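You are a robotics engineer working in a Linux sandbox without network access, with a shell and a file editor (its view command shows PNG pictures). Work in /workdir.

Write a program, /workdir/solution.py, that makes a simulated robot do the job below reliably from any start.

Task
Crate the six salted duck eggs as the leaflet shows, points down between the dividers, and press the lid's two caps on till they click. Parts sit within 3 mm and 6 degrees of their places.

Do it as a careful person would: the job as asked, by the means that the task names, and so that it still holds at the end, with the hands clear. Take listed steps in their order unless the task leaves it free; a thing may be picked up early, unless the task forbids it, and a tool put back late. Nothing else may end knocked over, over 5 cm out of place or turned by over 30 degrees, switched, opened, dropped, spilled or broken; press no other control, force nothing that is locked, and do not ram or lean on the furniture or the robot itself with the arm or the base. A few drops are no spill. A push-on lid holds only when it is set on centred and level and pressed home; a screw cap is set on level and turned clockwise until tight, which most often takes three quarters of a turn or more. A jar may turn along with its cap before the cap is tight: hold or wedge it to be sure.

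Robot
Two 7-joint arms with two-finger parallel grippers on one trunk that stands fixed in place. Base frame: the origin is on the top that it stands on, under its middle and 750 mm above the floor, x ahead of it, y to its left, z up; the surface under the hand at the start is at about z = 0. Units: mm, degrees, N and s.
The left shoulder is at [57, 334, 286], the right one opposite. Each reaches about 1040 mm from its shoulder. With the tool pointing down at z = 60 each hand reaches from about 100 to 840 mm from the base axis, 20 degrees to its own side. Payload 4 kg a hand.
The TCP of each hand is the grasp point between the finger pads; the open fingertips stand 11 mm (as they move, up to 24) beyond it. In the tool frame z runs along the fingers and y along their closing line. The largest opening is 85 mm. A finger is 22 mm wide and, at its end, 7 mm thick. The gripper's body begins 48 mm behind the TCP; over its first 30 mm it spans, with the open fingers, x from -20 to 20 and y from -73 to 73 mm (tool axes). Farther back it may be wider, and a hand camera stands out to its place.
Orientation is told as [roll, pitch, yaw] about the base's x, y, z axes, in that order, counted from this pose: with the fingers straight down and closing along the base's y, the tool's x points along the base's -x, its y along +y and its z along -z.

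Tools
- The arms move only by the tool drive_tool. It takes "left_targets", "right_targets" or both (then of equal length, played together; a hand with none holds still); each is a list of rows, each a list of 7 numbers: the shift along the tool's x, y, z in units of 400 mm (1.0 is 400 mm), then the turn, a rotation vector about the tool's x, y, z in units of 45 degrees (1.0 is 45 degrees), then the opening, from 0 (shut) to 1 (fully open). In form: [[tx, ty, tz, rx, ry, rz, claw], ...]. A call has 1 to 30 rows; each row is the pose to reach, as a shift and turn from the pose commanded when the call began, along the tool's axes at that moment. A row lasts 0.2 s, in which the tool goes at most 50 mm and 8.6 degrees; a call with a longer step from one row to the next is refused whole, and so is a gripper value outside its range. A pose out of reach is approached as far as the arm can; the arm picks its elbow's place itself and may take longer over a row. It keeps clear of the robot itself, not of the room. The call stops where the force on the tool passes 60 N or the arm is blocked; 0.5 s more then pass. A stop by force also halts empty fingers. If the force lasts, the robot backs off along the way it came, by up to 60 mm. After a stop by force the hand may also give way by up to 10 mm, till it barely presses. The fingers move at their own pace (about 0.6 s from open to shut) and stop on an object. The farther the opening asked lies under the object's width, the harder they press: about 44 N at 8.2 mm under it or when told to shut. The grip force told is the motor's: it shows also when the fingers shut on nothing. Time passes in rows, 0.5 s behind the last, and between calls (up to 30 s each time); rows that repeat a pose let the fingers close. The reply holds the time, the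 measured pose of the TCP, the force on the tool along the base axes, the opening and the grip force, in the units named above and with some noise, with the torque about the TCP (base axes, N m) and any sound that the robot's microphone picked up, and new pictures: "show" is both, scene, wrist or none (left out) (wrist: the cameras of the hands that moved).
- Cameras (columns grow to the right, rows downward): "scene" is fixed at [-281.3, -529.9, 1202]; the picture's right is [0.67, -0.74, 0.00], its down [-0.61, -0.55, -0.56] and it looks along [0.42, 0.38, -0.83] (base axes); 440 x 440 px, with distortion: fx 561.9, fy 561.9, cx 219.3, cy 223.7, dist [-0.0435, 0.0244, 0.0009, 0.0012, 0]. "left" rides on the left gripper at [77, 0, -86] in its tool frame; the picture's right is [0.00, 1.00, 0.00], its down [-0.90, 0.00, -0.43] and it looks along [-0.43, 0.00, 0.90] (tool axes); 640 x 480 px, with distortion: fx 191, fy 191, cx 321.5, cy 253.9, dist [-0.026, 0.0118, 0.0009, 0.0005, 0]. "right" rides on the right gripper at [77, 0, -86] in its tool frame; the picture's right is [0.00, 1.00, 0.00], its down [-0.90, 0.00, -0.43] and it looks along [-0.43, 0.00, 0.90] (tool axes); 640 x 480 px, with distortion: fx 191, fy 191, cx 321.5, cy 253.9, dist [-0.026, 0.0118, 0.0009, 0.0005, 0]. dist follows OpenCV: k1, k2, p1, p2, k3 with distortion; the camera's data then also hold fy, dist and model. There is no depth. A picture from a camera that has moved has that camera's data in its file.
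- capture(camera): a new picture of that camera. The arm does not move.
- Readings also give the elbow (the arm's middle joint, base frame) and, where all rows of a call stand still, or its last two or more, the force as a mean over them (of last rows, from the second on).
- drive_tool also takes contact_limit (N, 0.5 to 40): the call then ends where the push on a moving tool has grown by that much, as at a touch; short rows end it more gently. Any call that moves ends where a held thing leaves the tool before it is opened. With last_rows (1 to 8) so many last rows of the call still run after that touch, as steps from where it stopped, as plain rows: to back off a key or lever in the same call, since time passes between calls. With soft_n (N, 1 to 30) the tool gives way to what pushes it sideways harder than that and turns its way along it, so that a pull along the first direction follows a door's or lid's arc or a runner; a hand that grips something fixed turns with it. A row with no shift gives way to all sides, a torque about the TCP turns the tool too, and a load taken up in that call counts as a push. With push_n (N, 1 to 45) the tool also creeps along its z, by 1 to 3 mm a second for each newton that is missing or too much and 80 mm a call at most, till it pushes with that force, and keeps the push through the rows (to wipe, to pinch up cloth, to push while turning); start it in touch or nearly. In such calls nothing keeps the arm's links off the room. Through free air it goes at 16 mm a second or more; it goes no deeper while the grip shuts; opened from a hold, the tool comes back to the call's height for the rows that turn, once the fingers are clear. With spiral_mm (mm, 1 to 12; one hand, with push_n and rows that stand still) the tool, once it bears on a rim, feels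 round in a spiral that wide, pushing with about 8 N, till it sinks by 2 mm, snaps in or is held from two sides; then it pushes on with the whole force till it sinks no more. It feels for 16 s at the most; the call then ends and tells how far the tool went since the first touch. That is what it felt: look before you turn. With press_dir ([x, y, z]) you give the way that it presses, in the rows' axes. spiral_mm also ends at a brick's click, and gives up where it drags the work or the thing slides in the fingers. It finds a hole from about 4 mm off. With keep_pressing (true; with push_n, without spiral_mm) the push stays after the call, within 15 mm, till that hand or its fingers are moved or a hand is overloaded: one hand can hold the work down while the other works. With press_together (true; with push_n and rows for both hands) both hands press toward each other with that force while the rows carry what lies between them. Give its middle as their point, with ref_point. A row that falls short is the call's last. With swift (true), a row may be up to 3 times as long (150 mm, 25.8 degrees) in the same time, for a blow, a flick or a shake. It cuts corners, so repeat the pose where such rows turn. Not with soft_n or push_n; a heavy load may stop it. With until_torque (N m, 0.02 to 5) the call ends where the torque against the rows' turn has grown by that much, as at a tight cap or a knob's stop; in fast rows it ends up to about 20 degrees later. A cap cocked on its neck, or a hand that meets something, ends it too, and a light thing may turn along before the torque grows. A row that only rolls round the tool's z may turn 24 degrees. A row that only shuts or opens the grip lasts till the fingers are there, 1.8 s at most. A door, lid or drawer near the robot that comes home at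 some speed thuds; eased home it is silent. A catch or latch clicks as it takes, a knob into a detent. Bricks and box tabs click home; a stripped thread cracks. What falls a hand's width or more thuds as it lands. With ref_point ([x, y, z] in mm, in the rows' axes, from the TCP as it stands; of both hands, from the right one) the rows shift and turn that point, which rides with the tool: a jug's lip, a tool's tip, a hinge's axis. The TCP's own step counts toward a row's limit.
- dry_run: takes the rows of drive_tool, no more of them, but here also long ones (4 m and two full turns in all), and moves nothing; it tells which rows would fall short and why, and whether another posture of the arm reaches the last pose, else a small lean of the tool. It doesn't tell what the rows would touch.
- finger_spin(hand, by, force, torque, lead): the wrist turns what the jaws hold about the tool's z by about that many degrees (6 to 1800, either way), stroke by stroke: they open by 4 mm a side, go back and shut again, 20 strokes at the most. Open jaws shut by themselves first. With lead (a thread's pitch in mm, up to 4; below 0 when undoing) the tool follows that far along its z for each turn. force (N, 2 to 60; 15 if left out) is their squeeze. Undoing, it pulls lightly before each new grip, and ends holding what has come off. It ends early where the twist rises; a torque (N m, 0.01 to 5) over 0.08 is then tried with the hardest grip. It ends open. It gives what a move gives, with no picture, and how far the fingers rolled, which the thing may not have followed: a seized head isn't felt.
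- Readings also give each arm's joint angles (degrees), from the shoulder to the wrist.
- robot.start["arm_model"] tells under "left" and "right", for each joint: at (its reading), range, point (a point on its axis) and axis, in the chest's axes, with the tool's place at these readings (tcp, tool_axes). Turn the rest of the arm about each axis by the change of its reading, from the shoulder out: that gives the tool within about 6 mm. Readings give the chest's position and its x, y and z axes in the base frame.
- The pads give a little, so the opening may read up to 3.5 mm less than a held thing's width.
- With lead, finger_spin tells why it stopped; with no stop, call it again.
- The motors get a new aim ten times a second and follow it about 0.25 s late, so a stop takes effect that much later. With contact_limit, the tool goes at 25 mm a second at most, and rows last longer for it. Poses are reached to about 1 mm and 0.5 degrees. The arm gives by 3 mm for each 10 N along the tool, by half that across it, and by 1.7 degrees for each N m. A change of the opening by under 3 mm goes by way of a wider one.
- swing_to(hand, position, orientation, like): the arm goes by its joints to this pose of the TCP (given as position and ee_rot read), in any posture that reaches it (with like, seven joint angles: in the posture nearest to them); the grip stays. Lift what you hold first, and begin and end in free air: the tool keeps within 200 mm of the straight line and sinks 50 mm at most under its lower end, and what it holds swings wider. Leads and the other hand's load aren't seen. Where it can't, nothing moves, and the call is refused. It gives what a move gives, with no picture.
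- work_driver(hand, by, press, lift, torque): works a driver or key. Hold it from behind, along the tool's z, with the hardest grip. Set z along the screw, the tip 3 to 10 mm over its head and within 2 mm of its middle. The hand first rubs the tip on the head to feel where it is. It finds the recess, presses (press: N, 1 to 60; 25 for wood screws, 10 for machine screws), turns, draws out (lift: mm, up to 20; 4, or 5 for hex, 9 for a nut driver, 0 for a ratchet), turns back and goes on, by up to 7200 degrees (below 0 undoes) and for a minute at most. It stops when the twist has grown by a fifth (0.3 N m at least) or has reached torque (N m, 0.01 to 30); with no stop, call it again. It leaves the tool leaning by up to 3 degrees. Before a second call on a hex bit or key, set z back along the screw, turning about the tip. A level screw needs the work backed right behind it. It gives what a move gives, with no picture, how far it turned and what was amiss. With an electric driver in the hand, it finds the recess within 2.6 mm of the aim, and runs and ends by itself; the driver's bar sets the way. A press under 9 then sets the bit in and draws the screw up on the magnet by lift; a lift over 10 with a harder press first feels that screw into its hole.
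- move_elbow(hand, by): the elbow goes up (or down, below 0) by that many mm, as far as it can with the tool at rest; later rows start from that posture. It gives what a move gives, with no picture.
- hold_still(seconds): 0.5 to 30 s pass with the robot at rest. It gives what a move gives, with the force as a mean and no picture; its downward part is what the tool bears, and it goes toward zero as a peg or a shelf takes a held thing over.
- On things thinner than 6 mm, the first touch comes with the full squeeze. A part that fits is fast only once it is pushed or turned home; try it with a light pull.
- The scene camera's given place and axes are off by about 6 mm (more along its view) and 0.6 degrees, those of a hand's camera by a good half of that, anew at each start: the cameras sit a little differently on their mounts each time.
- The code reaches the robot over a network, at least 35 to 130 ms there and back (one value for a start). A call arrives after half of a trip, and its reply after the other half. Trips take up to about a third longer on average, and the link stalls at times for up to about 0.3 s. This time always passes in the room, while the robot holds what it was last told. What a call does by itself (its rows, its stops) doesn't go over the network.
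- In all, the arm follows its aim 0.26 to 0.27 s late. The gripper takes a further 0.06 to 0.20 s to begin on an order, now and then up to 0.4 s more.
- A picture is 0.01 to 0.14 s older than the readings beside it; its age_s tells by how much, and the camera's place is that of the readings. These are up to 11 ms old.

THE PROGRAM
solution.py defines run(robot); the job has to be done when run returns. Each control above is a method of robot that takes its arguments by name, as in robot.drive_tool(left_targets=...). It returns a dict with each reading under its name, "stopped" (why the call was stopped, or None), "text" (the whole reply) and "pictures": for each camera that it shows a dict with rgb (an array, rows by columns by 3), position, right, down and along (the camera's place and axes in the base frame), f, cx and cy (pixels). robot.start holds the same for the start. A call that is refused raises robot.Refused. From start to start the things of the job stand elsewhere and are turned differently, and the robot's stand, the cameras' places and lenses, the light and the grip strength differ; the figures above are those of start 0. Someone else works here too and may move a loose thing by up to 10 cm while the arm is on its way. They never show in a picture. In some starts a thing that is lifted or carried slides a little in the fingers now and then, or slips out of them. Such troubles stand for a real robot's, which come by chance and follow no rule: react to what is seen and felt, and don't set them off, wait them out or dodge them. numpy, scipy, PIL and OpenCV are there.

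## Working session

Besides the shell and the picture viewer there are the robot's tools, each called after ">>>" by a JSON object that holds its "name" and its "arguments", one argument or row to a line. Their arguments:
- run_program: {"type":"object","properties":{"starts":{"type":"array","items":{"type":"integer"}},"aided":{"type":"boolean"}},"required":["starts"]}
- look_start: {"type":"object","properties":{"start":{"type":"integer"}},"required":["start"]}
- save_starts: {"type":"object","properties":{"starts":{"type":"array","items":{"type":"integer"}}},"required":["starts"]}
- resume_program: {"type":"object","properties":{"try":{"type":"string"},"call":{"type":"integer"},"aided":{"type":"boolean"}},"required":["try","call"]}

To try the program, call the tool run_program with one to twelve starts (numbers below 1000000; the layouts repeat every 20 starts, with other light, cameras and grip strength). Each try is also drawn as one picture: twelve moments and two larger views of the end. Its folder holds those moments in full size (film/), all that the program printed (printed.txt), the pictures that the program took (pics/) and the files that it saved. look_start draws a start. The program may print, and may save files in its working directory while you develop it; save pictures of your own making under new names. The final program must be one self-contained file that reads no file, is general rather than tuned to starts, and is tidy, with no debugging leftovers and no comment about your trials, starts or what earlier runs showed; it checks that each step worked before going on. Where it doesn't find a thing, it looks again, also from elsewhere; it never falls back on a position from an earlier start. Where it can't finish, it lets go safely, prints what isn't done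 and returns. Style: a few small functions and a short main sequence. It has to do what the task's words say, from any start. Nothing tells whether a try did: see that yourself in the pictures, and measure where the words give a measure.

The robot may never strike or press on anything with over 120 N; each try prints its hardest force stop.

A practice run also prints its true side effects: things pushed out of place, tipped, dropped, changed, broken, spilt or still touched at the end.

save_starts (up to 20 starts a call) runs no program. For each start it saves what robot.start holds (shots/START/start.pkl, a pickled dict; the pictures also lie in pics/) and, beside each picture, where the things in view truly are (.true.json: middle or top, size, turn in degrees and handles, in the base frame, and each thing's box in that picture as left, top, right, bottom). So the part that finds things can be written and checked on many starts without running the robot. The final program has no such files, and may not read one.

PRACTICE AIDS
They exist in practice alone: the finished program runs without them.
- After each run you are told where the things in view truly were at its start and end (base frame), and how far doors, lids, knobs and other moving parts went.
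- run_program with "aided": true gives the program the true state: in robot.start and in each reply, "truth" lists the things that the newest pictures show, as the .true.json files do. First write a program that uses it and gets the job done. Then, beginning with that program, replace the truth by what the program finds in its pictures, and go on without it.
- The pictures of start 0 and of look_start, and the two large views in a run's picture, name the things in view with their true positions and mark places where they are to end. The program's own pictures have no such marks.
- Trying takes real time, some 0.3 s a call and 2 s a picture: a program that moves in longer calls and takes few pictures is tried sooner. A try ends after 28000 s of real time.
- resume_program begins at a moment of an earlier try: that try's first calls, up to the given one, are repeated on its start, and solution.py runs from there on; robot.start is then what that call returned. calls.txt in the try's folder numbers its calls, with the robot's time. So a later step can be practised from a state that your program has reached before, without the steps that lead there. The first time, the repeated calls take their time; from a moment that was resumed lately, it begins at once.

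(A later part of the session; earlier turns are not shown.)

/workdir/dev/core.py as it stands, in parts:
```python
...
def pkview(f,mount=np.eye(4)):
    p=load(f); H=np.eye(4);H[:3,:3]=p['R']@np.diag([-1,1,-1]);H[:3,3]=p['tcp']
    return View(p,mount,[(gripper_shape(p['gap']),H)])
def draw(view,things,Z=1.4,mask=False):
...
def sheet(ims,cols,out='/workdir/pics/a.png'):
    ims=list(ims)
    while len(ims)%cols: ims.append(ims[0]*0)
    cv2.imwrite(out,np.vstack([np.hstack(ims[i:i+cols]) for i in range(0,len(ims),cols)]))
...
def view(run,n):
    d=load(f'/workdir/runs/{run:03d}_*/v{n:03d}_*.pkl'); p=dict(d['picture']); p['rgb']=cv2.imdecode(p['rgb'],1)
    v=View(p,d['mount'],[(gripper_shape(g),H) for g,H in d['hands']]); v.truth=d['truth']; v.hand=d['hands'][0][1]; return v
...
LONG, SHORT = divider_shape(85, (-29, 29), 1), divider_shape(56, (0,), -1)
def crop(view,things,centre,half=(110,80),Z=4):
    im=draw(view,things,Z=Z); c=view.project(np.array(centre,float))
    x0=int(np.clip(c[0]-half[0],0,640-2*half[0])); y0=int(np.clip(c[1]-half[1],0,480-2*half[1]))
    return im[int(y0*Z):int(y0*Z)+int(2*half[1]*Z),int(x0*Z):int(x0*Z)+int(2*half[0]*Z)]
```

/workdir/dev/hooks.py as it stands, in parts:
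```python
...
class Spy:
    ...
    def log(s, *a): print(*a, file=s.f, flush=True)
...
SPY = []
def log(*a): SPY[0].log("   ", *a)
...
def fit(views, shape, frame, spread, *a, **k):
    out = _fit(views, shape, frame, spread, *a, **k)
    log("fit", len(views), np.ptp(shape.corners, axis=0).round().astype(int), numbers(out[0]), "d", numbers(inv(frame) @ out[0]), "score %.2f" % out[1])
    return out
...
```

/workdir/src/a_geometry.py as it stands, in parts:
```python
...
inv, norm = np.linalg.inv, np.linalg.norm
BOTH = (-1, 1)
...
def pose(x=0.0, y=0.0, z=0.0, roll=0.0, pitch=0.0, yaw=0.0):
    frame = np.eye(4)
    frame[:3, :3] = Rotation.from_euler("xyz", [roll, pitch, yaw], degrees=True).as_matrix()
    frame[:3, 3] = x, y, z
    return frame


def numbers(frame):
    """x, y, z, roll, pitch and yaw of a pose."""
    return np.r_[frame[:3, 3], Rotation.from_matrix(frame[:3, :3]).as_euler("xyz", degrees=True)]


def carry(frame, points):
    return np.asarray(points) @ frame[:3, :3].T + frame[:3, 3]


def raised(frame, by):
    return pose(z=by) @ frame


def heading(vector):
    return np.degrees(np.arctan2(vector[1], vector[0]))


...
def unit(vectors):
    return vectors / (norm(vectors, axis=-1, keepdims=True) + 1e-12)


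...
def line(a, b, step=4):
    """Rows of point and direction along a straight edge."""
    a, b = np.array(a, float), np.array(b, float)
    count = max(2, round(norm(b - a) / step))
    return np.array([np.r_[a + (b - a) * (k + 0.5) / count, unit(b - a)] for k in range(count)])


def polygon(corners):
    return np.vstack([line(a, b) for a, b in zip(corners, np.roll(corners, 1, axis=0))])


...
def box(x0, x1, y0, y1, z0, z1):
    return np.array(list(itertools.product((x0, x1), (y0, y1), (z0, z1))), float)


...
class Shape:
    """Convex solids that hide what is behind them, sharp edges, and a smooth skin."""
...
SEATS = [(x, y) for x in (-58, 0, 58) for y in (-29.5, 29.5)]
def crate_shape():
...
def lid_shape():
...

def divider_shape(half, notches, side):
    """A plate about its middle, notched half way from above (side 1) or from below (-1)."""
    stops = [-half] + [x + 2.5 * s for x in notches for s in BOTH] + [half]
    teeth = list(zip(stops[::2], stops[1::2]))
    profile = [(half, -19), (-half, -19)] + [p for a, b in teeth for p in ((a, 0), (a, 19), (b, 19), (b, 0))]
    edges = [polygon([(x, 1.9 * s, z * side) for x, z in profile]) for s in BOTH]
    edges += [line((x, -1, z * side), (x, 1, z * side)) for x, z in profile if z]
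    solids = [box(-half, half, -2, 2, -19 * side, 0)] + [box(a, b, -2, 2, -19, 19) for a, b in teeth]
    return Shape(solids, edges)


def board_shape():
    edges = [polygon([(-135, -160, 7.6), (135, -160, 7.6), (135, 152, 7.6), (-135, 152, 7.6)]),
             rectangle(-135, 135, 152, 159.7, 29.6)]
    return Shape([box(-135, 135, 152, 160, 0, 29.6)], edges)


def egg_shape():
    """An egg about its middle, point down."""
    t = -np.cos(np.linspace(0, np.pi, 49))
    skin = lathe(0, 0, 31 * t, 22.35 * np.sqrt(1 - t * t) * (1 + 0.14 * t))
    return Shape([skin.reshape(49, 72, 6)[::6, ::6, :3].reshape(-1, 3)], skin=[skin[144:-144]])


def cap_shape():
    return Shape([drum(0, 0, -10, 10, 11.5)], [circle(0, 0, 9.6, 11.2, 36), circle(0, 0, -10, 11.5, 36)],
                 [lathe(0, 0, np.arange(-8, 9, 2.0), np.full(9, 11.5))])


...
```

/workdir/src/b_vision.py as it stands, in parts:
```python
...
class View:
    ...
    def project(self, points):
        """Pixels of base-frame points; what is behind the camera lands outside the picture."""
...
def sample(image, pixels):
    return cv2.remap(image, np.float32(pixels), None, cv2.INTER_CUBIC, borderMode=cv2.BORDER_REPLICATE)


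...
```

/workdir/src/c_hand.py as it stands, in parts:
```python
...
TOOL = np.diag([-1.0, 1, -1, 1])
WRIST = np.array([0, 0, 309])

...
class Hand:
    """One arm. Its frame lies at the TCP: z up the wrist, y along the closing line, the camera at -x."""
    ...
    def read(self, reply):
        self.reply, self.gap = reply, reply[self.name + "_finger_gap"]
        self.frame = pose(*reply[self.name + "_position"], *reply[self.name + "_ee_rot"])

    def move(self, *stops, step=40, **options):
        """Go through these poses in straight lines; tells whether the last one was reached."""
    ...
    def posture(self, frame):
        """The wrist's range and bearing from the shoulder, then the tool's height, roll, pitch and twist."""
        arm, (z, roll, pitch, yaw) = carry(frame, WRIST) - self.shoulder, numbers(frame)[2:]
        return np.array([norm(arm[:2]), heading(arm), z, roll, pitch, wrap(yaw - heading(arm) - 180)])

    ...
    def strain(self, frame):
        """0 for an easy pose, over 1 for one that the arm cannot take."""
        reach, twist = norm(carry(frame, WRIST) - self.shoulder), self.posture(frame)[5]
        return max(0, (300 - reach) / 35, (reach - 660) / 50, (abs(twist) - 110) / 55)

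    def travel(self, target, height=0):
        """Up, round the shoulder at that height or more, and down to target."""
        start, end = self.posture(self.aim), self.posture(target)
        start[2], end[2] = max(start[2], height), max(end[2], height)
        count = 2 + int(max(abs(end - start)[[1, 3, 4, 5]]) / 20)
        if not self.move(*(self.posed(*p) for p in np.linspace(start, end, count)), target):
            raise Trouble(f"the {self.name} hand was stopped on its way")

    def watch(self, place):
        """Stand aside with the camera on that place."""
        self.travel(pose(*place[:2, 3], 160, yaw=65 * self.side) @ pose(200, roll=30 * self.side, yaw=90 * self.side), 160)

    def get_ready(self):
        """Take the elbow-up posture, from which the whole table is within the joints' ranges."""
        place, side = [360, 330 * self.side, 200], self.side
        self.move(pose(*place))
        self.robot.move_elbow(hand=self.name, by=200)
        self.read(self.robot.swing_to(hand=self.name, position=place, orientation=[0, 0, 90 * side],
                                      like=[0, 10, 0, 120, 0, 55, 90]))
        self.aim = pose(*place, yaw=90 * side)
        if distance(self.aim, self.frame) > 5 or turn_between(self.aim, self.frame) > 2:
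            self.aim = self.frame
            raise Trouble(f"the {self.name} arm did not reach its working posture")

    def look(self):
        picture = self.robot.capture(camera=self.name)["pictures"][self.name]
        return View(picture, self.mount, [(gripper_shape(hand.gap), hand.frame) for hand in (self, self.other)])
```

View /workdir/pics/a.png

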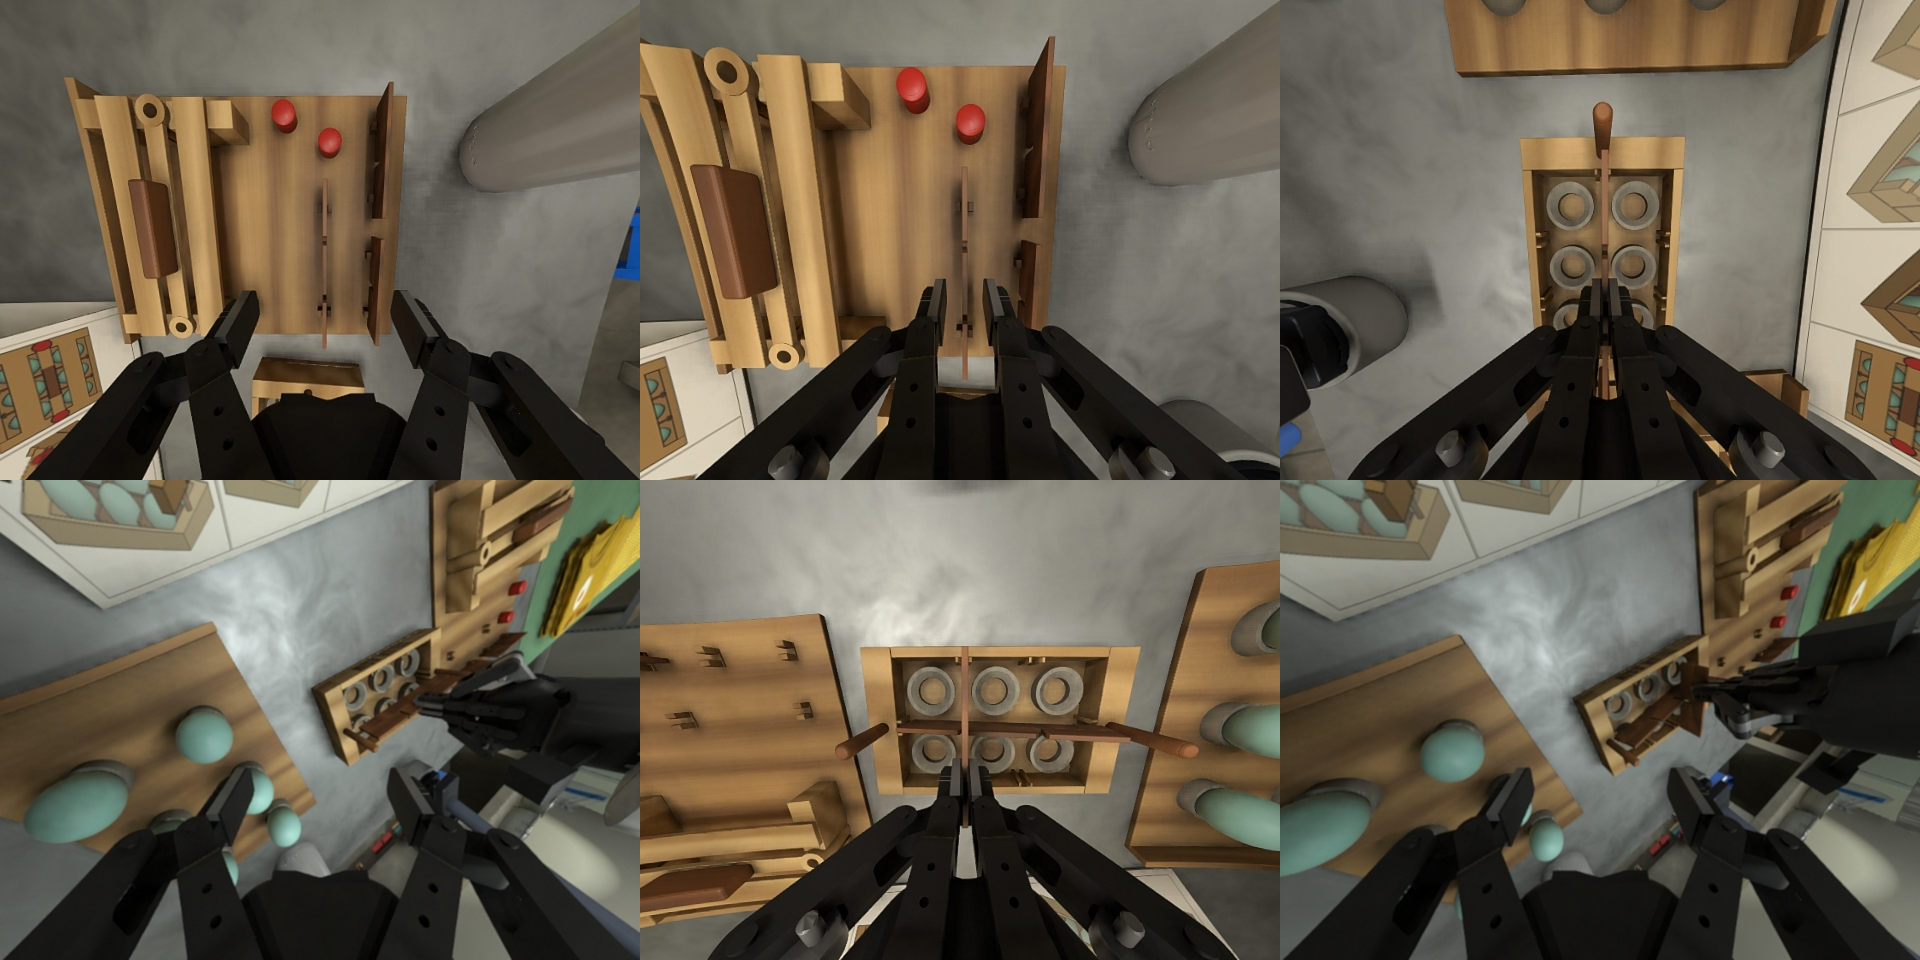

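```bash
cd /workdir; cat > dev/t3.py <<'E'
exec(open('/workdir/dev/core.py').read())
a,b=view(8,31),view(8,32)
T=a.hand@pose(0.1,-0.1,-28,0,14.7,-179.9)
c=view(8,25); R=pose(254.9,-205.7,29,yaw=-89.9)
d=view(8,15)
sheet([crop(a,[],T[:3,3]+(0,30,0),(60,130),Z=4),crop(a,[(LONG,T)],T[:3,3]+(0,30,0),(60,130),Z=4),crop(c,[(LONG,R)],R[:3,3],(60,130),Z=4),np.vstack([crop(b,[],T[:3,3],(60,43.34),Z=6),crop(b,[(LONG,T)],T[:3,3],(60,43.34),Z=6)])],4)
E
python3 dev/t3.py
```

```text
(no output)
```

View /workdir/pics/a.png

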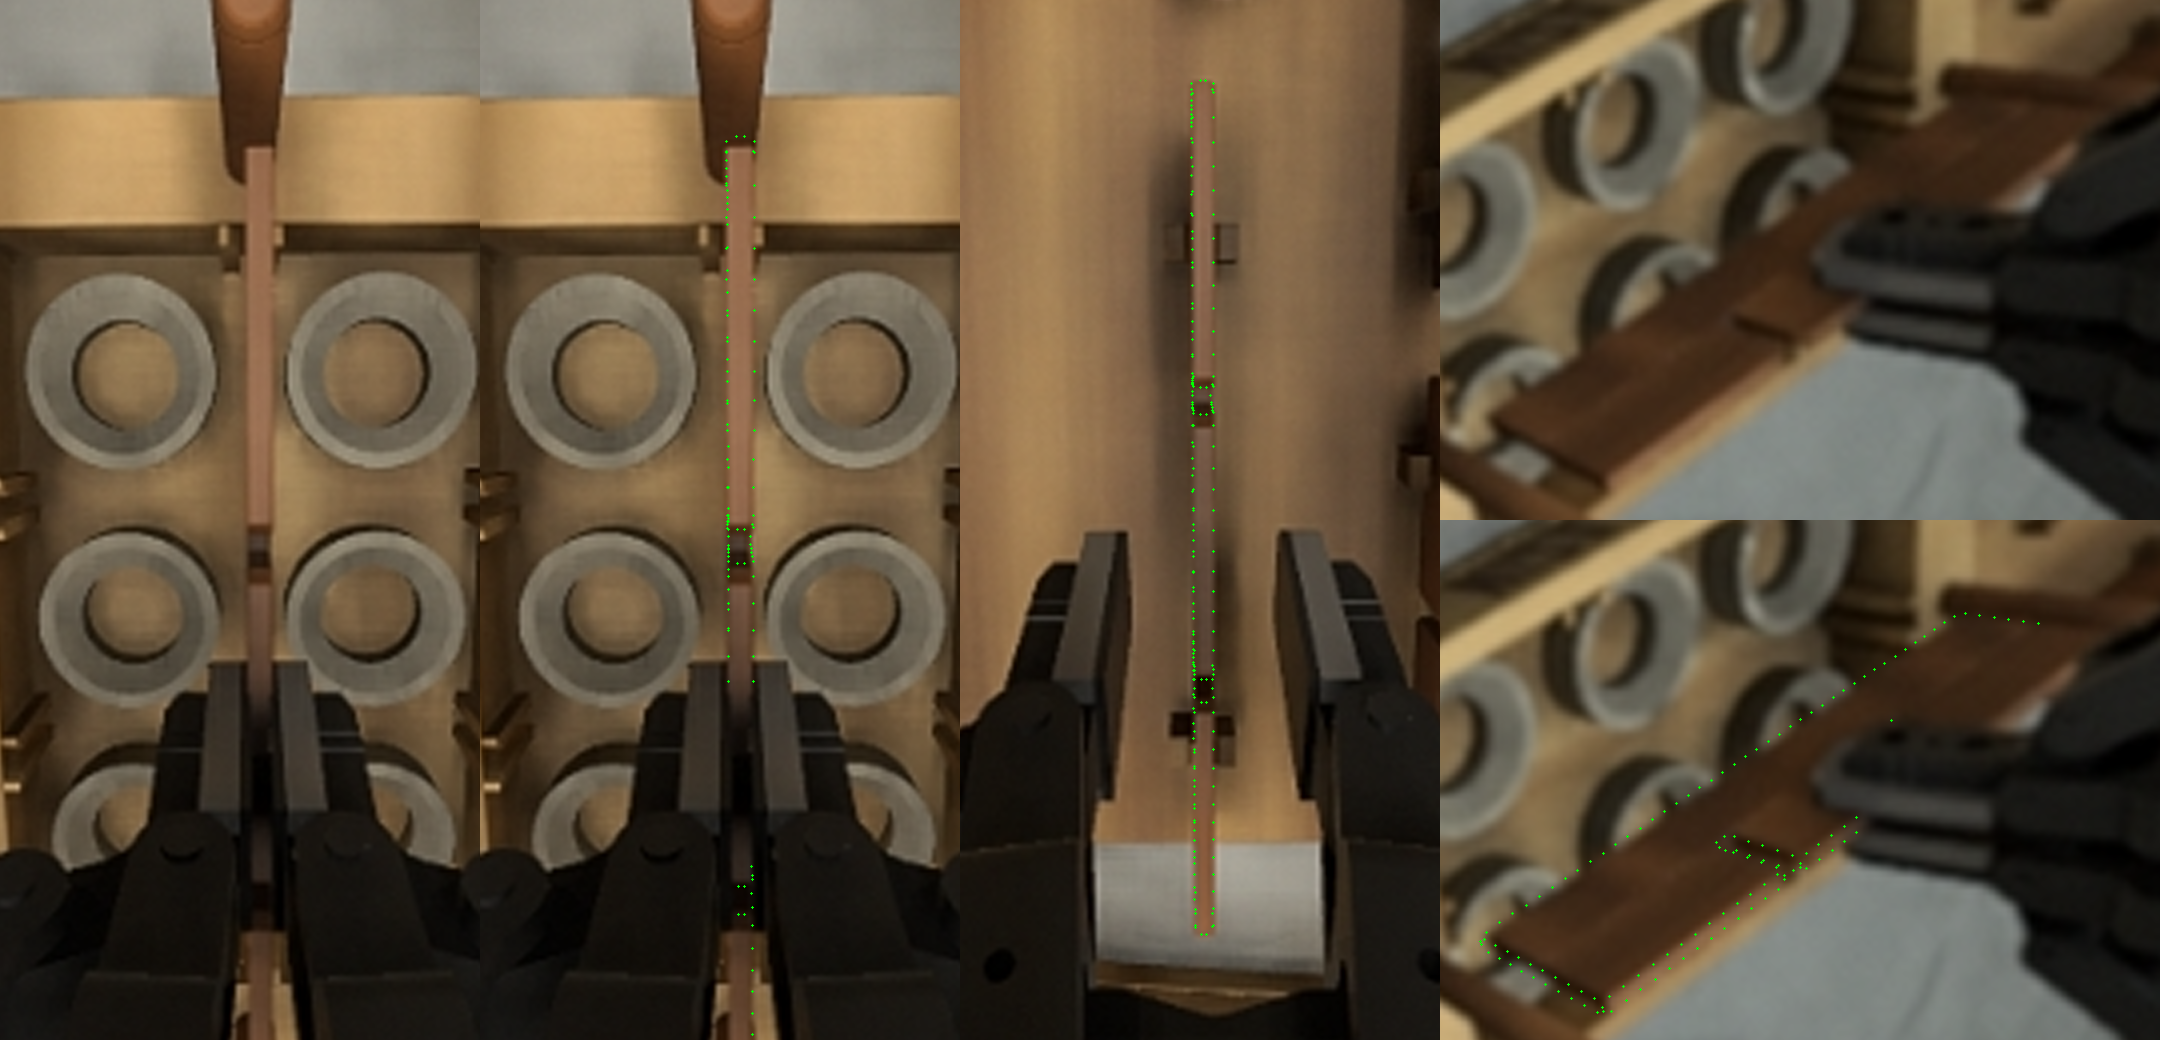

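```bash
cd /workdir; cat > dev/t3.py <<'E'
exec(open('/workdir/dev/core.py').read())
M=pose(-1.76,-2.07,-0.19,.16,-.01,.06)
fs=['runs/003_start0/v15*','runs/004_start0/v15*','runs/004_start0/v16*','runs/005_start0/v13*','runs/005_start0/v14*','runs/005_start0/v15*','runs/005_start0/v16*','runs/003_start0/v13*']
sheet([draw(pkview(f,M),[],Z=.75) for f in fs],4)
E
python3 dev/t3.py
```

```text
(no output)
```

View /workdir/pics/a.png

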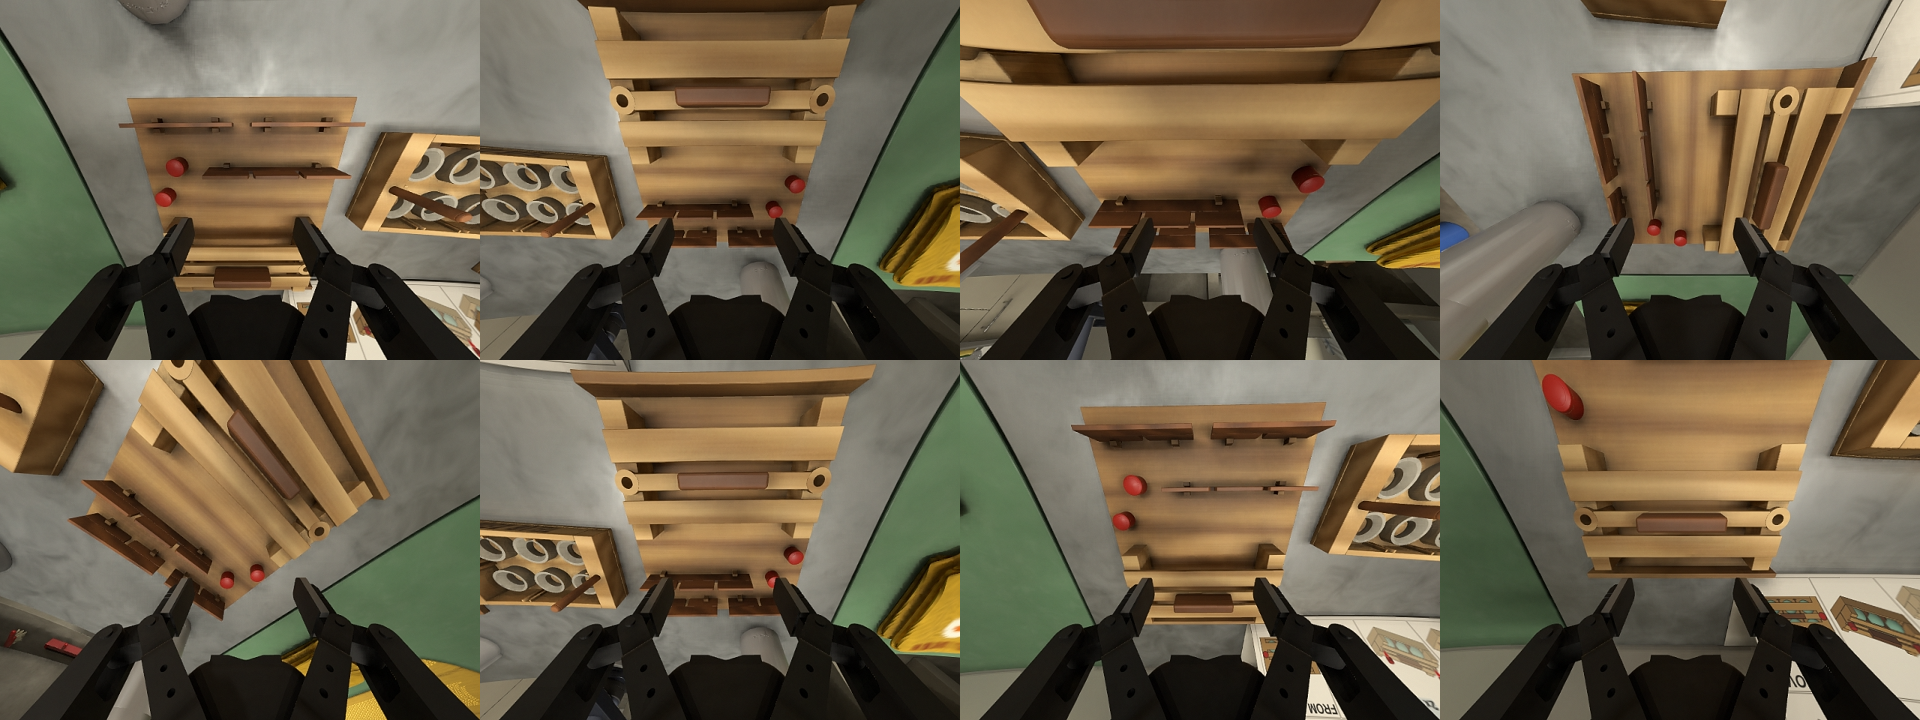

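```bash
cd /workdir; cat > dev/x2.py <<'E'

def run(robot):
    left, right = Hand(robot, "left", 1), Hand(robot, "right", -1)
    left.other, right.other = right, left
    right.mount, left.mount = pose(-1.76,-2.07,-0.19,.16,-.01,.06), pose(.91,-.54,1.6,.03,.2,-.08)
    right.opening = 0; left.opening = 0
    right.move(pose(300, -20, 190, 0, 14.7, -90)); right.move(pose(300, -20, 190, 0, 14.7, -90))
    right.look()
    for D, Z, y, r in ((165, 300, -20, 18), (140, 230, -20, 35), (135, 210, 20, 40), (135, 210, -50, 40)):
        left.travel(pose(300, y, 0) @ pose(D, 0, Z, yaw=95) @ pose(roll=r) @ pose(77, 0, -86), 150)
        left.move(left.aim)
        left.look()
E
cat src/a_geometry.py src/b_vision.py src/c_hand.py dev/x2.py dev/hooks.py > solution.py
```

```text
(no output)
```

>>> {"name": "resume_program", "arguments": {
  "try": "008_start0",
  "call": 29,
  "aided": true
}}

```text
start 0: the program ran to its end; ended at 82 s after 15 calls; force stops 0; side effects: asin long is still touched; picture: runs/009_start0/film.png
truly, at the start (base frame, mm): egg crate middle [281.0, 41.0, 51.0], turned -94.0 degrees; salted duck egg middle [225.0, 384.0, 40.0], turned -94.0 degrees; salted duck egg middle [219.0, 284.0, 40.0], turned -94.0 degrees; salted duck egg middle [310.0, 378.0, 40.0], turned -94.0 degrees; salted duck egg middle [303.0, 279.0, 40.0], turned -94.0 degrees; salted duck egg middle [395.0, 373.0, 40.0], turned -94.0 degrees; salted duck egg middle [388.0, 273.0, 40.0], turned -94.0 degrees; long divider middle [255.0, -205.0, 29.0], turned -90.0 degrees; short divider middle [200.0, -179.0, 29.0], turned 0.0 degrees; short divider middle [200.0, -311.0, 29.0], turned 0.0 degrees; slatted lid middle [400.0, -245.0, 43.0],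 turned -90.0 degrees; post cap middle [250.0, -330.0, 18.0], turned -90.0 degrees; post cap middle [295.0, -355.0, 18.0], turned -90.0 degrees; egg crate leaflet middle [596.0, 59.0, 133.0], turned -90.0 degrees; egg board middle [322.0, 328.0, 15.0], turned -94.0 degrees; crate parts board middle [330.0, -245.0, 15.0], turned -90.0 degrees
truly, at the end (base frame, mm): egg crate middle [281.0, 41.0, 51.0], turned -94.0 degrees; salted duck egg middle [225.0, 384.0, 40.0], turned -94.0 degrees; salted duck egg middle [219.0, 284.0, 40.0], turned -94.0 degrees; salted duck egg middle [310.0, 378.0, 40.0], turned -94.0 degrees; salted duck egg middle [303.0, 279.0, 40.0], turned -94.0 degrees; salted duck egg middle [395.0, 373.0, 40.0], turned -94.0 degrees; salted duck egg middle [388.0, 273.0, 40.0], turned -94.0 degrees; long divider middle [301.0, -13.0, 163.0], turned 90.0 degrees; short divider middle [200.0, -179.0, 29.0], turned 0.0 degrees; short divider middle [200.0, -311.0, 29.0], turned 0.0 degrees; slatted lid middle [400.0, -245.0, 43.0], turned -90.0 degrees; post cap middle [250.0, -330.0, 18.0], turned -90.0 degrees; post cap middle [295.0, -355.0, 18.0], turned -90.0 degrees; egg crate leaflet middle [596.0, 59.0, 133.0], turned -90.0 degrees; crate parts board middle [330.0, -245.0, 15.0], turned -90.0 degrees; egg board middle [322.0, 328.0, 15.0], turned -94.0 degrees
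```

```bash
cd /workdir; grep -v "TRUE [^l]" runs/009*/log.txt | cut -c1-330
```

```text
      TRUE long divider (282.0, 39.0, 97.0) 0 85.0
1 drive r 69.7  [301.3, -18.7, 190.8] [0.1, 14.7, -89.7] F [0.7, -0.8, -0.5] g 4.1 39.4 j [40, 13, -3, 117, -15, 39, 57]
      TRUE long divider (301.0, -12.0, 163.0) 0 90.0
2 drive r 70.5  [300.5, -19.4, 190.2] [0.1, 14.7, -89.7] F [0.5, -0.6, 0.8] g 4.1 40.2 j [40, 13, -3, 117, -15, 39, 57]
      TRUE long divider (301.0, -13.0, 163.0) 0 90.0
3 capture right
4 drive l 74.0  [431.8, 54.2, 218.5] [18.2, -0.1, 95.0] F [0.8, -0.7, 0.3] g 0.0 35.4 j [22, 36, -12, 75, -4, 83, 52]
5 drive l 74.8  [431.5, 54.6, 218.7] [18.2, 0.0, 95.1] F [0.4, 0.3, -0.4] g 0.0 35.2 j [22, 36, -12, 75, -4, 83, 52]
6 capture left
7 drive l 76.5  [385.2, 50.5, 159.7] [35.1, -0.1, 95.1] F [-0.1, -0.1, 0.3] g 0.0 35.7 j [19, 46, -14, 76, -9, 86, 55]
8 drive l 77.2  [385.2, 50.5, 159.8] [35.0, 0.0, 95.1] F [-0.3, -0.7, -0.1] g 0.0 35.9 j [19, 46, -14, 76, -9, 86, 55]
9 capture left
10 drive l 78.7  [373.5, 92.8, 144.6] [40.0, 0.1, 95.1] F [-0.4, 0.0, 0.3] g 0.0 35.0 j [15, 47, -13, 80, -10, 87, 61]
11 drive l 79.5  [373.6, 92.6, 144.6] [39.9, 0.1, 95.1] F [0.3, 0.6, -0.5] g 0.0 35.2 j [15, 47, -13, 80, -10, 87, 61]
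12 capture left
13 drive l 81.0  [372.5, 21.4, 144.1] [40.0, 0.0, 95.0] F [0.1, 0.6, 0.1] g 0.0 35.3 j [22, 51, -14, 72, -12, 89, 54]
14 drive l 81.7  [372.6, 21.8, 144.3] [39.9, 0.1, 95.0] F [0.1, -0.2, -0.1] g 0.0 35.5 j [22, 51, -14, 72, -12, 88, 54]
15 capture left
```

```bash
cd /workdir; cat >> dev/core.py <<'E'
def rectify(v,T,xr,zr,y,S=8,grid=None):
    X,Zz=np.meshgrid(np.arange(xr[0],xr[1],1/S),np.arange(zr[1],zr[0],-1/S))
    im=sample(np.float32(v.picture['rgb']),v.project(carry(T,np.dstack([X,0*X+y,Zz]))))
    im=np.ascontiguousarray(np.uint8(np.clip(im*1.6,0,255))[:,:,::-1])
    for x,z in grid or []: cv2.drawMarker(im,(int((x-xr[0])*S),int((zr[1]-z)*S)),(0,255,0),0,30,1)
    return im
E
cat > dev/t3.py <<'E'
exec(open('/workdir/dev/core.py').read())
a=view(9,3); vs=[view(9,n) for n in (6,9,12,15)]
T=a.hand@pose(0.1,-0.1,-28,0,14.7,-179.9)
for v in vs:
    F,s,_=fit([a,v],LONG,T,(3,.5,3,.5,3,.5),pivot=a.hand); print(numbers(inv(T)@F),s)
F,s,_=fit([a]+vs,LONG,T,(3,.5,3,.5,3,.5),pivot=a.hand); print(numbers(inv(T)@F),s)
g=[(x,z) for x in (-85,85,-31.5,-26.5,26.5,31.5) for z in (-19,0,19)]
sheet([np.vstack([rectify(v,F,(-95,95),(-30,30),-2,8,g) for v in (vs[0],vs[3])]),np.vstack([draw(vs[0],[],1),draw(vs[3],[],1)])],2)
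E
python3 dev/t3.py
```

```text
[-0.89  0.14  0.36  0.54 -0.05 -0.05] 0.6643606879029581
[-0.51  0.27  0.56  0.76 -0.04 -0.14] 0.6167594641404647
[-0.28  0.12  0.97  0.34  0.2  -0.01] 0.6140759020188841
[-0.85  0.2   0.56  0.57  0.05 -0.12] 0.5657953887067078
[-0.65  0.35  0.55  1.3  -0.   -0.04] 0.6264728898599732
```

View /workdir/pics/a.png

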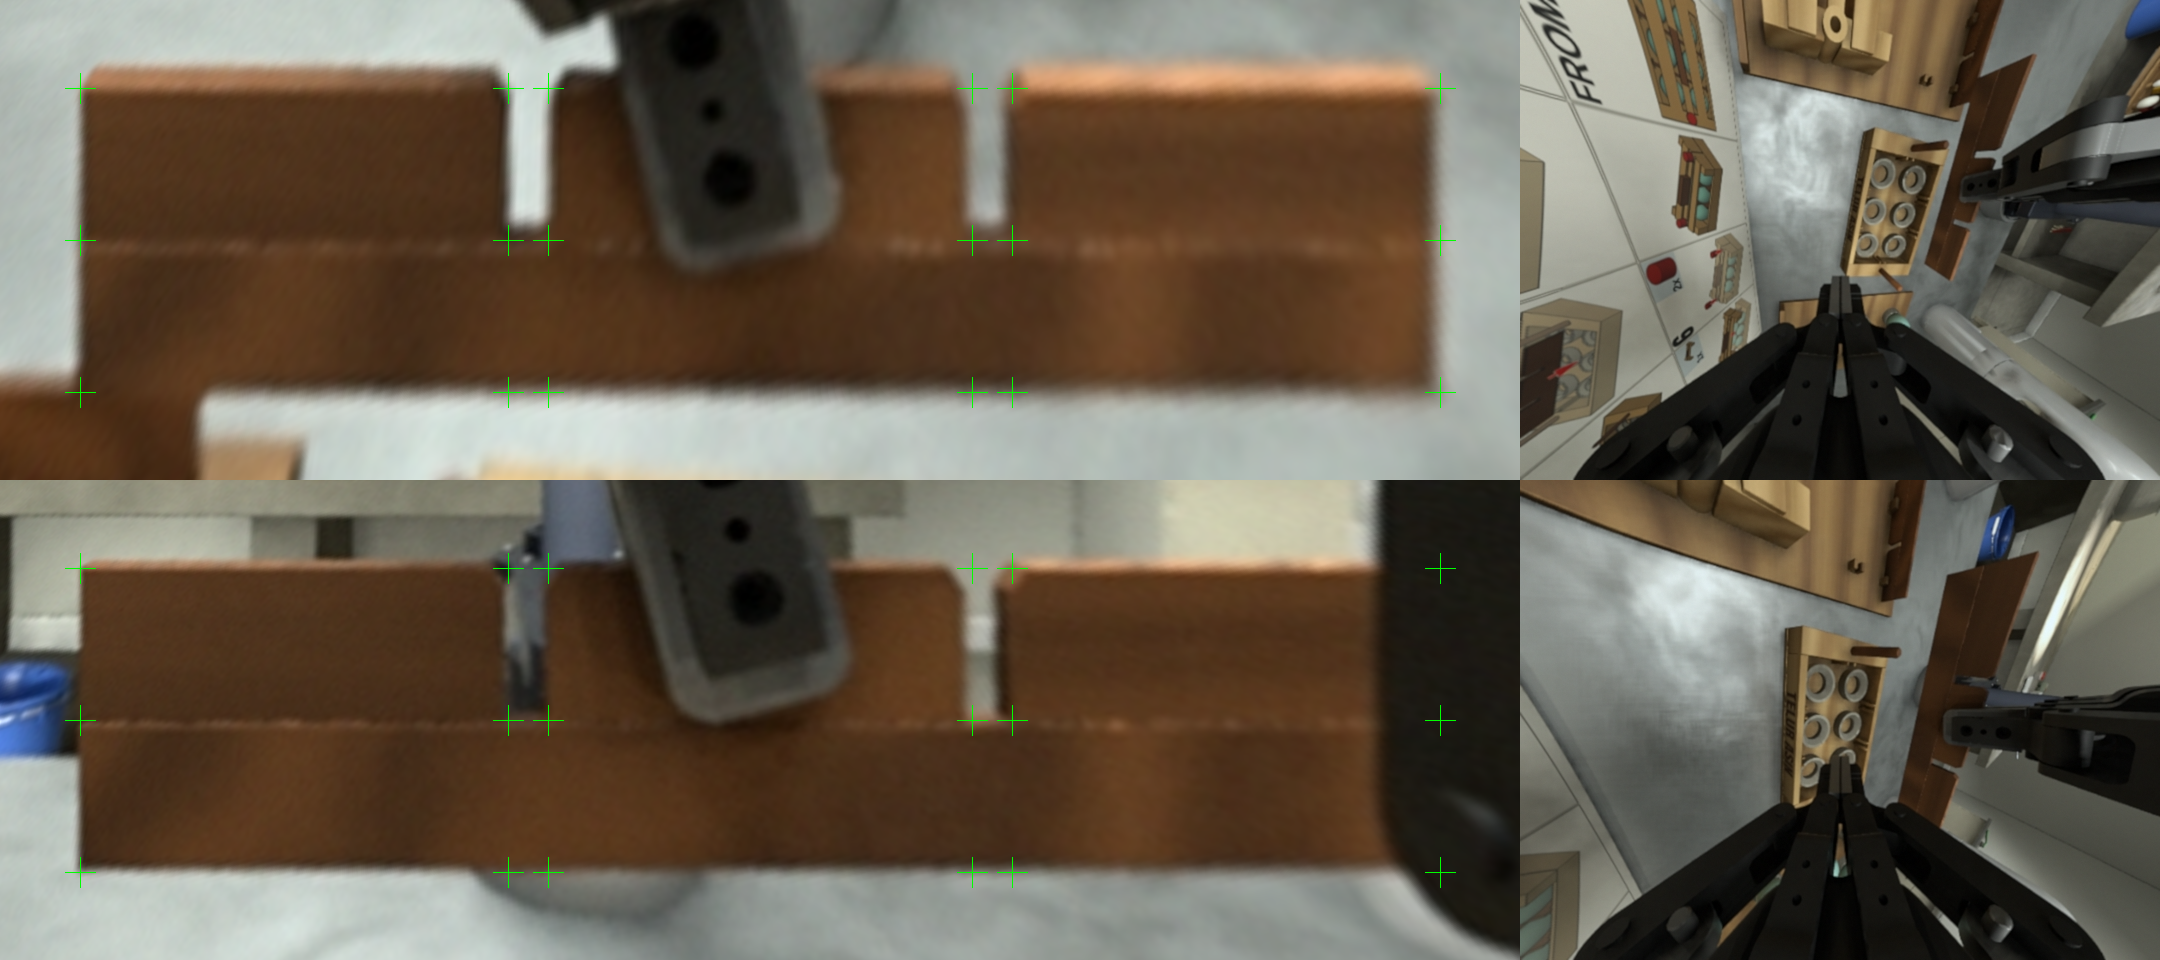

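```bash
cd /workdir; python3 - <<'E'
s=open('src/a_geometry.py').read()
old=s[s.index('def divider_shape'):s.index('def board_shape')]
new='''def divider_shape(half, notches, side):
    """A plate about its middle, notched half way from above (side 1) or from below (-1)."""
    notch = [(-4.6, 18.7), (-2.7, 16.7), (-2.7, -1), (2.7, -1), (2.7, 16.7), (4.6, 18.7)]
    profile = [(half, 18.7), (half, -18.7), (-half, -18.7), (-half, 18.7)] + [(n + x, z) for n in notches for x, z in notch]
    edges = [polygon([(x, 1.8 * s, z * side) for x, z in profile]) for s in BOTH]
    edges += [line((x, -1, z * side), (x, 1, z * side), 0.5) for x, z in profile if abs(z) > 18]
    stops = [-half] + [n + 2.7 * s for n in notches for s in BOTH] + [half]
    teeth = [box(a, b, -1.9, 1.9, -16.7, 16.7) for a, b in zip(stops[::2], stops[1::2])]
    return Shape([box(-half, half, -1.9, 1.9, -18.7 * side, -side)] + teeth, edges)


'''
s=s.replace(old,new).replace("count = max(2, round(norm(b - a) / step))","count = max(1, round(norm(b - a) / step))")
open('src/a_geometry.py','w').write(s)
s=open('src/c_hand.py').read()
old=s[s.index('    def watch'):s.index('    def get_ready')]
new='''    def lookout(self, work):
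        """Poses from which to watch the other hand at work, along its closing line: close by, and aside."""
        def cost(near):
            room = norm(carry(near, BODY)[:, None] - carry(work, BODY), axis=2).min()
            sight = unit(carry(near, CAMERA)[:2] - work[:2, 3]) @ work[:2, 1]
            return max(self.strain(near), self.strain(aside @ near), (160 - room) / 30) ** 2 - 2 * sight ** 2

        aside = pose(0, 80 * self.side, 25)
        near = min((pose(*work[:3, 3], yaw=bearing * self.side) @ pose(150, 0, 35, roll=18 * s, yaw=68 * s)
                    for bearing in range(20, 120, 10) for s in BOTH), key=cost)
        return near, aside @ near

'''
s=s.replace(old,new).replace("WRIST = np.array([0, 0, 309])","CAMERA, WRIST = (-77, 0, 86), (0, 0, 309)\nBODY = [(0, 0, -20), (0, 0, 50), CAMERA, (0, 0, 120), (0, 0, 210), WRIST]")
open('src/c_hand.py','w').write(s)
E
cat > dev/x1.py <<'E'

class Kind:
    def __init__(s, **k): s.__dict__.update(k)
def grips(x, low, leans):
    return [(lean, pose(x, 0, low + 11 * np.sin(np.radians(lean)), pitch=lean) @ pose(z=24)) for lean in leans]
def end_first(half, hover):
    tilt = pose(z=-19, pitch=np.degrees(3.7 / half)) @ pose(z=19)
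    return [pose(-1.5, 0, hover) @ tilt, pose(-1.5, 0, 32) @ tilt, pose(2, 0, 32) @ tilt, pose(2, 0, 25) @ tilt, pose(0.5, 0, 21), pose(0.5, 0, -3)]
LEANS = range(0, 45, 5)
CRATE = crate_shape()
LONG = Kind(name="long divider", shape=divider_shape(84.6, (-29, 29), 1), width=4, squeeze=9, yaws=(0, 180), put=(0, 180), grips=grips(0, 0, LEANS), way=end_first(85, 42))
SHORT = Kind(name="short divider", shape=divider_shape(55.6, (0,), -1), width=4, squeeze=9, yaws=(0, 180), put=(0, 180), grips=grips(18, 0, LEANS), way=end_first(56, 44))
EGG = Kind(name="salted duck egg", shape=egg_shape(), width=45, squeeze=5, yaws=range(0, 360, 15), put=(0, 180), grips=[(l, pose(z=4, pitch=l) @ pose(z=15)) for l in LEANS], way=[pose(z=42), pose(z=0)])
LID = Kind(name="slatted lid", shape=lid_shape(), width=14, squeeze=14, yaws=(0, 180), put=(0, 180), grips=grips(0, 47, LEANS), way=[pose(z=68), pose(z=-3)])
CAP = Kind(name="post cap", shape=cap_shape(), width=23, squeeze=10, yaws=range(0, 360, 15), put=range(0, 360, 15), grips=[(l, pose(z=2, pitch=l) @ pose(z=16)) for l in LEANS], way=[pose(z=22), pose(z=0)])
def true(name):
    out = []
    for t in SPY[0].truth:
        if t["name"] == name:
            x, y, z = t["centre"]
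            if name in ("egg crate", "slatted lid"): z = t["foot_top_z"][0]
            out.append(pose(x, y, z, yaw=t["yaw"] + (90 if name == "short divider" else 0)))
    return out
def calibrate(hand, crate):
    views = []
    bearing = heading(crate[:3, 3] - hand.shoulder)
    for twist in (-90, 0, 90):
        hand.travel(pose(*crate[:2, 3], 145, yaw=bearing + 180 + twist * hand.side) @ pose(30), 145)
        views.append(hand.look())
    crate, score, hand.mount = fit(views, CRATE, crate, (3, 3, 0, 0, 0, 1.5), camera_spread=(3, 3, 3, .4, .4, .4))
    log("mount", numbers(hand.mount))
    hand.travel(pose(380, 280 * hand.side, 180, yaw=90 * hand.side))
    return crate
def plan(hand, kind, place, seat):
    def ease(f): return hand.strain(f) ** 2 + abs(hand.posture(f)[5]) / 1000
    def option(lean, grip):
        a = min((place @ pose(yaw=y) for y in kind.yaws), key=lambda f: ease(f @ grip))
        b = min((seat @ pose(yaw=y) for y in kind.put), key=lambda f: ease(f @ grip))
        return ease(a @ grip) + ease(b @ grip) + lean / 20, a, b, grip
    return min((option(*g) for g in kind.grips), key=lambda o: o[0])
def transfer(hand, kind, crate, seat):
    part = [p for p in true(kind.name) if (abs(numbers(inv(crate) @ p)[:2]) > (110, 65)).any()][0]
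    cost, part, goal, grip = plan(hand, kind, part, crate @ seat)
    seat = inv(crate) @ goal
    log("=====", kind.name, "cost %.2f" % cost, numbers(grip))
    hand.opening = min(85, kind.width + 26)
    hand.travel(raised(part @ grip, 50), 160)
    near, aside = hand.other.lookout(goal @ kind.way[0] @ grip)
    hand.other.opening = 10
    hand.other.travel(aside, 160)
    part, score, _ = fit([hand.look()], kind.shape, part, (2, 2, 0, 0, 0, 1))
    hand.move(raised(part @ grip, 25), part @ grip, step=5, contact_limit=4)
    hand.grip(kind.width - kind.squeeze)
    held = inv(hand.frame) @ part
    log("held", numbers(held))
    hand.move(raised(hand.aim, 30), step=10)
    hand.travel(raised(crate @ seat @ kind.way[0], 5) @ inv(held), 175 if kind is not LID else 190)
    hand.other.move(near)
    views = [hand.look(), hand.other.look()]
    crate, score, _ = fit(views, CRATE, crate, (2, 2, 0, 0, 0, 1), [(kind.shape, hand.frame @ held)])
    part, score, _ = fit(views, kind.shape, hand.frame @ held, (3, .5, 3, .5, 4, .5), pivot=hand.frame)
    held = inv(hand.frame) @ part
    log("held", numbers(held))
    way = [crate @ seat @ w @ inv(held) for w in kind.way]
    if kind is EGG:
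        low = min(carry(way[-1], [(s * 10, 0, -22) for s in BOTH])[:, 2])
        way[-1] = raised(way[-1], max(0, 48.5 - low))
    hand.move(way[0])
    log("error", numbers(inv(crate @ seat) @ hand.frame @ held))
    hand.move(*way, step=3, contact_limit=8)
    log("error", numbers(inv(crate @ seat) @ hand.frame @ held))
    if kind is CAP:
        hand.move(*[hand.aim] * 6, push_n=25)
        log("error", numbers(inv(crate @ seat) @ hand.frame @ held))
    hand.grip(kind.width + 5)
    hand.move(raised(hand.aim, 60), step=20)
    views = [hand.look(), hand.other.look()]
    crate, score, _ = fit(views, CRATE, crate, (2, 2, 0, 0, 0, 1))
    part, score, _ = fit(views, kind.shape, crate @ seat, (1, 1, 2, 2, 2, 1), [(CRATE, crate)])
    hand.other.move(aside)
    return crate
def run(robot):
    left, right = Hand(robot, "left", 1), Hand(robot, "right", -1)
    left.other, right.other = right, left
    left.get_ready(); right.get_ready()
    crate = true("egg crate")[0]
    for hand in (left, right): crate = calibrate(hand, crate)
    steps = [(right, LONG, pose(z=28))] + [(right, SHORT, pose(x, z=28, yaw=90)) for x in (29, -29)]
    steps += [(left, EGG, pose(x, y, 40, yaw=-45 if x * y > 0 else 45)) for x, y in SEATS]
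    steps += [(right, LID, pose(z=41))] + [(right, CAP, pose(x, z=97)) for x in (98, -98)]
    for hand, kind, seat in steps:
        for attempt in range(3):
            try:
                crate = transfer(hand, kind, crate, seat); break
            except Trouble as e:
                log("TROUBLE", e); hand.grip(60); hand.look(); hand.other.look()
        else: return
E
cat src/a_geometry.py src/b_vision.py src/c_hand.py dev/x1.py dev/hooks.py > solution.py;  python3 -c "import solution"
```

```text
(no output)
```

>>> {"name": "run_program", "arguments": {
  "starts": [0],
  "aided": true
}}

```text
start 0: the program ran to its end; ended at 406 s after 231 calls; force stops 0; side effects: none; picture: runs/010_start0/film.png
truly, at the start (base frame, mm): egg crate middle [281.0, 41.0, 51.0], turned -94.0 degrees; salted duck egg middle [225.0, 384.0, 40.0], turned -94.0 degrees; salted duck egg middle [219.0, 284.0, 40.0], turned -94.0 degrees; salted duck egg middle [310.0, 378.0, 40.0], turned -94.0 degrees; salted duck egg middle [303.0, 279.0, 40.0], turned -94.0 degrees; salted duck egg middle [395.0, 373.0, 40.0], turned -94.0 degrees; salted duck egg middle [388.0, 273.0, 40.0], turned -94.0 degrees; long divider middle [255.0, -205.0, 29.0], turned -90.0 degrees; short divider middle [200.0, -179.0, 29.0], turned 0.0 degrees; short divider middle [200.0, -311.0, 29.0], turned 0.0 degrees; slatted lid middle [400.0, -245.0, 43.0], turned -90.0 degrees; post cap middle [250.0, -330.0, 18.0], turned -90.0 degrees; post cap middle [295.0, -355.0, 18.0], turned -90.0 degrees; egg crate leaflet middle [596.0, 59.0, 133.0], turned -90.0 degrees; egg board middle [322.0, 328.0, 15.0], turned -94.0 degrees; crate parts board middle [330.0, -245.0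, 15.0], turned -90.0 degrees
truly, at the end (base frame, mm): egg crate middle [279.0, 40.0, 51.0], turned -94.0 degrees; salted duck egg middle [252.0, 98.0, 44.0], turned -109.0 degrees; salted duck egg middle [312.0, 94.0, 44.0], turned 41.0 degrees; salted duck egg middle [251.0, 39.0, 44.0], turned 85.0 degrees; salted duck egg middle [308.0, 36.0, 44.0], turned 100.0 degrees; salted duck egg middle [245.0, -17.0, 43.0], turned -151.0 degrees; salted duck egg middle [305.0, -22.0, 44.0], turned 135.0 degrees; long divider middle [279.0, 40.0, 30.0], turned 86.0 degrees; short divider middle [277.0, 11.0, 30.0], turned 86.0 degrees; short divider middle [281.0, 69.0, 30.0], turned 86.0 degrees; slatted lid middle [279.0, 41.0, 76.0], turned -94.0 degrees; post cap middle [273.0, -58.0, 98.0], turned 147.0 degrees; post cap middle [288.0, 180.0, 10.0], turned -153.0 degrees; egg board middle [321.0, 325.0, 15.0], turned -94.0 degrees; egg crate leaflet middle [596.0, 59.0, 133.0], turned -90.0 degrees; crate parts board middle [330.0, -245.0, 15.0], turned -90.0 degrees
```

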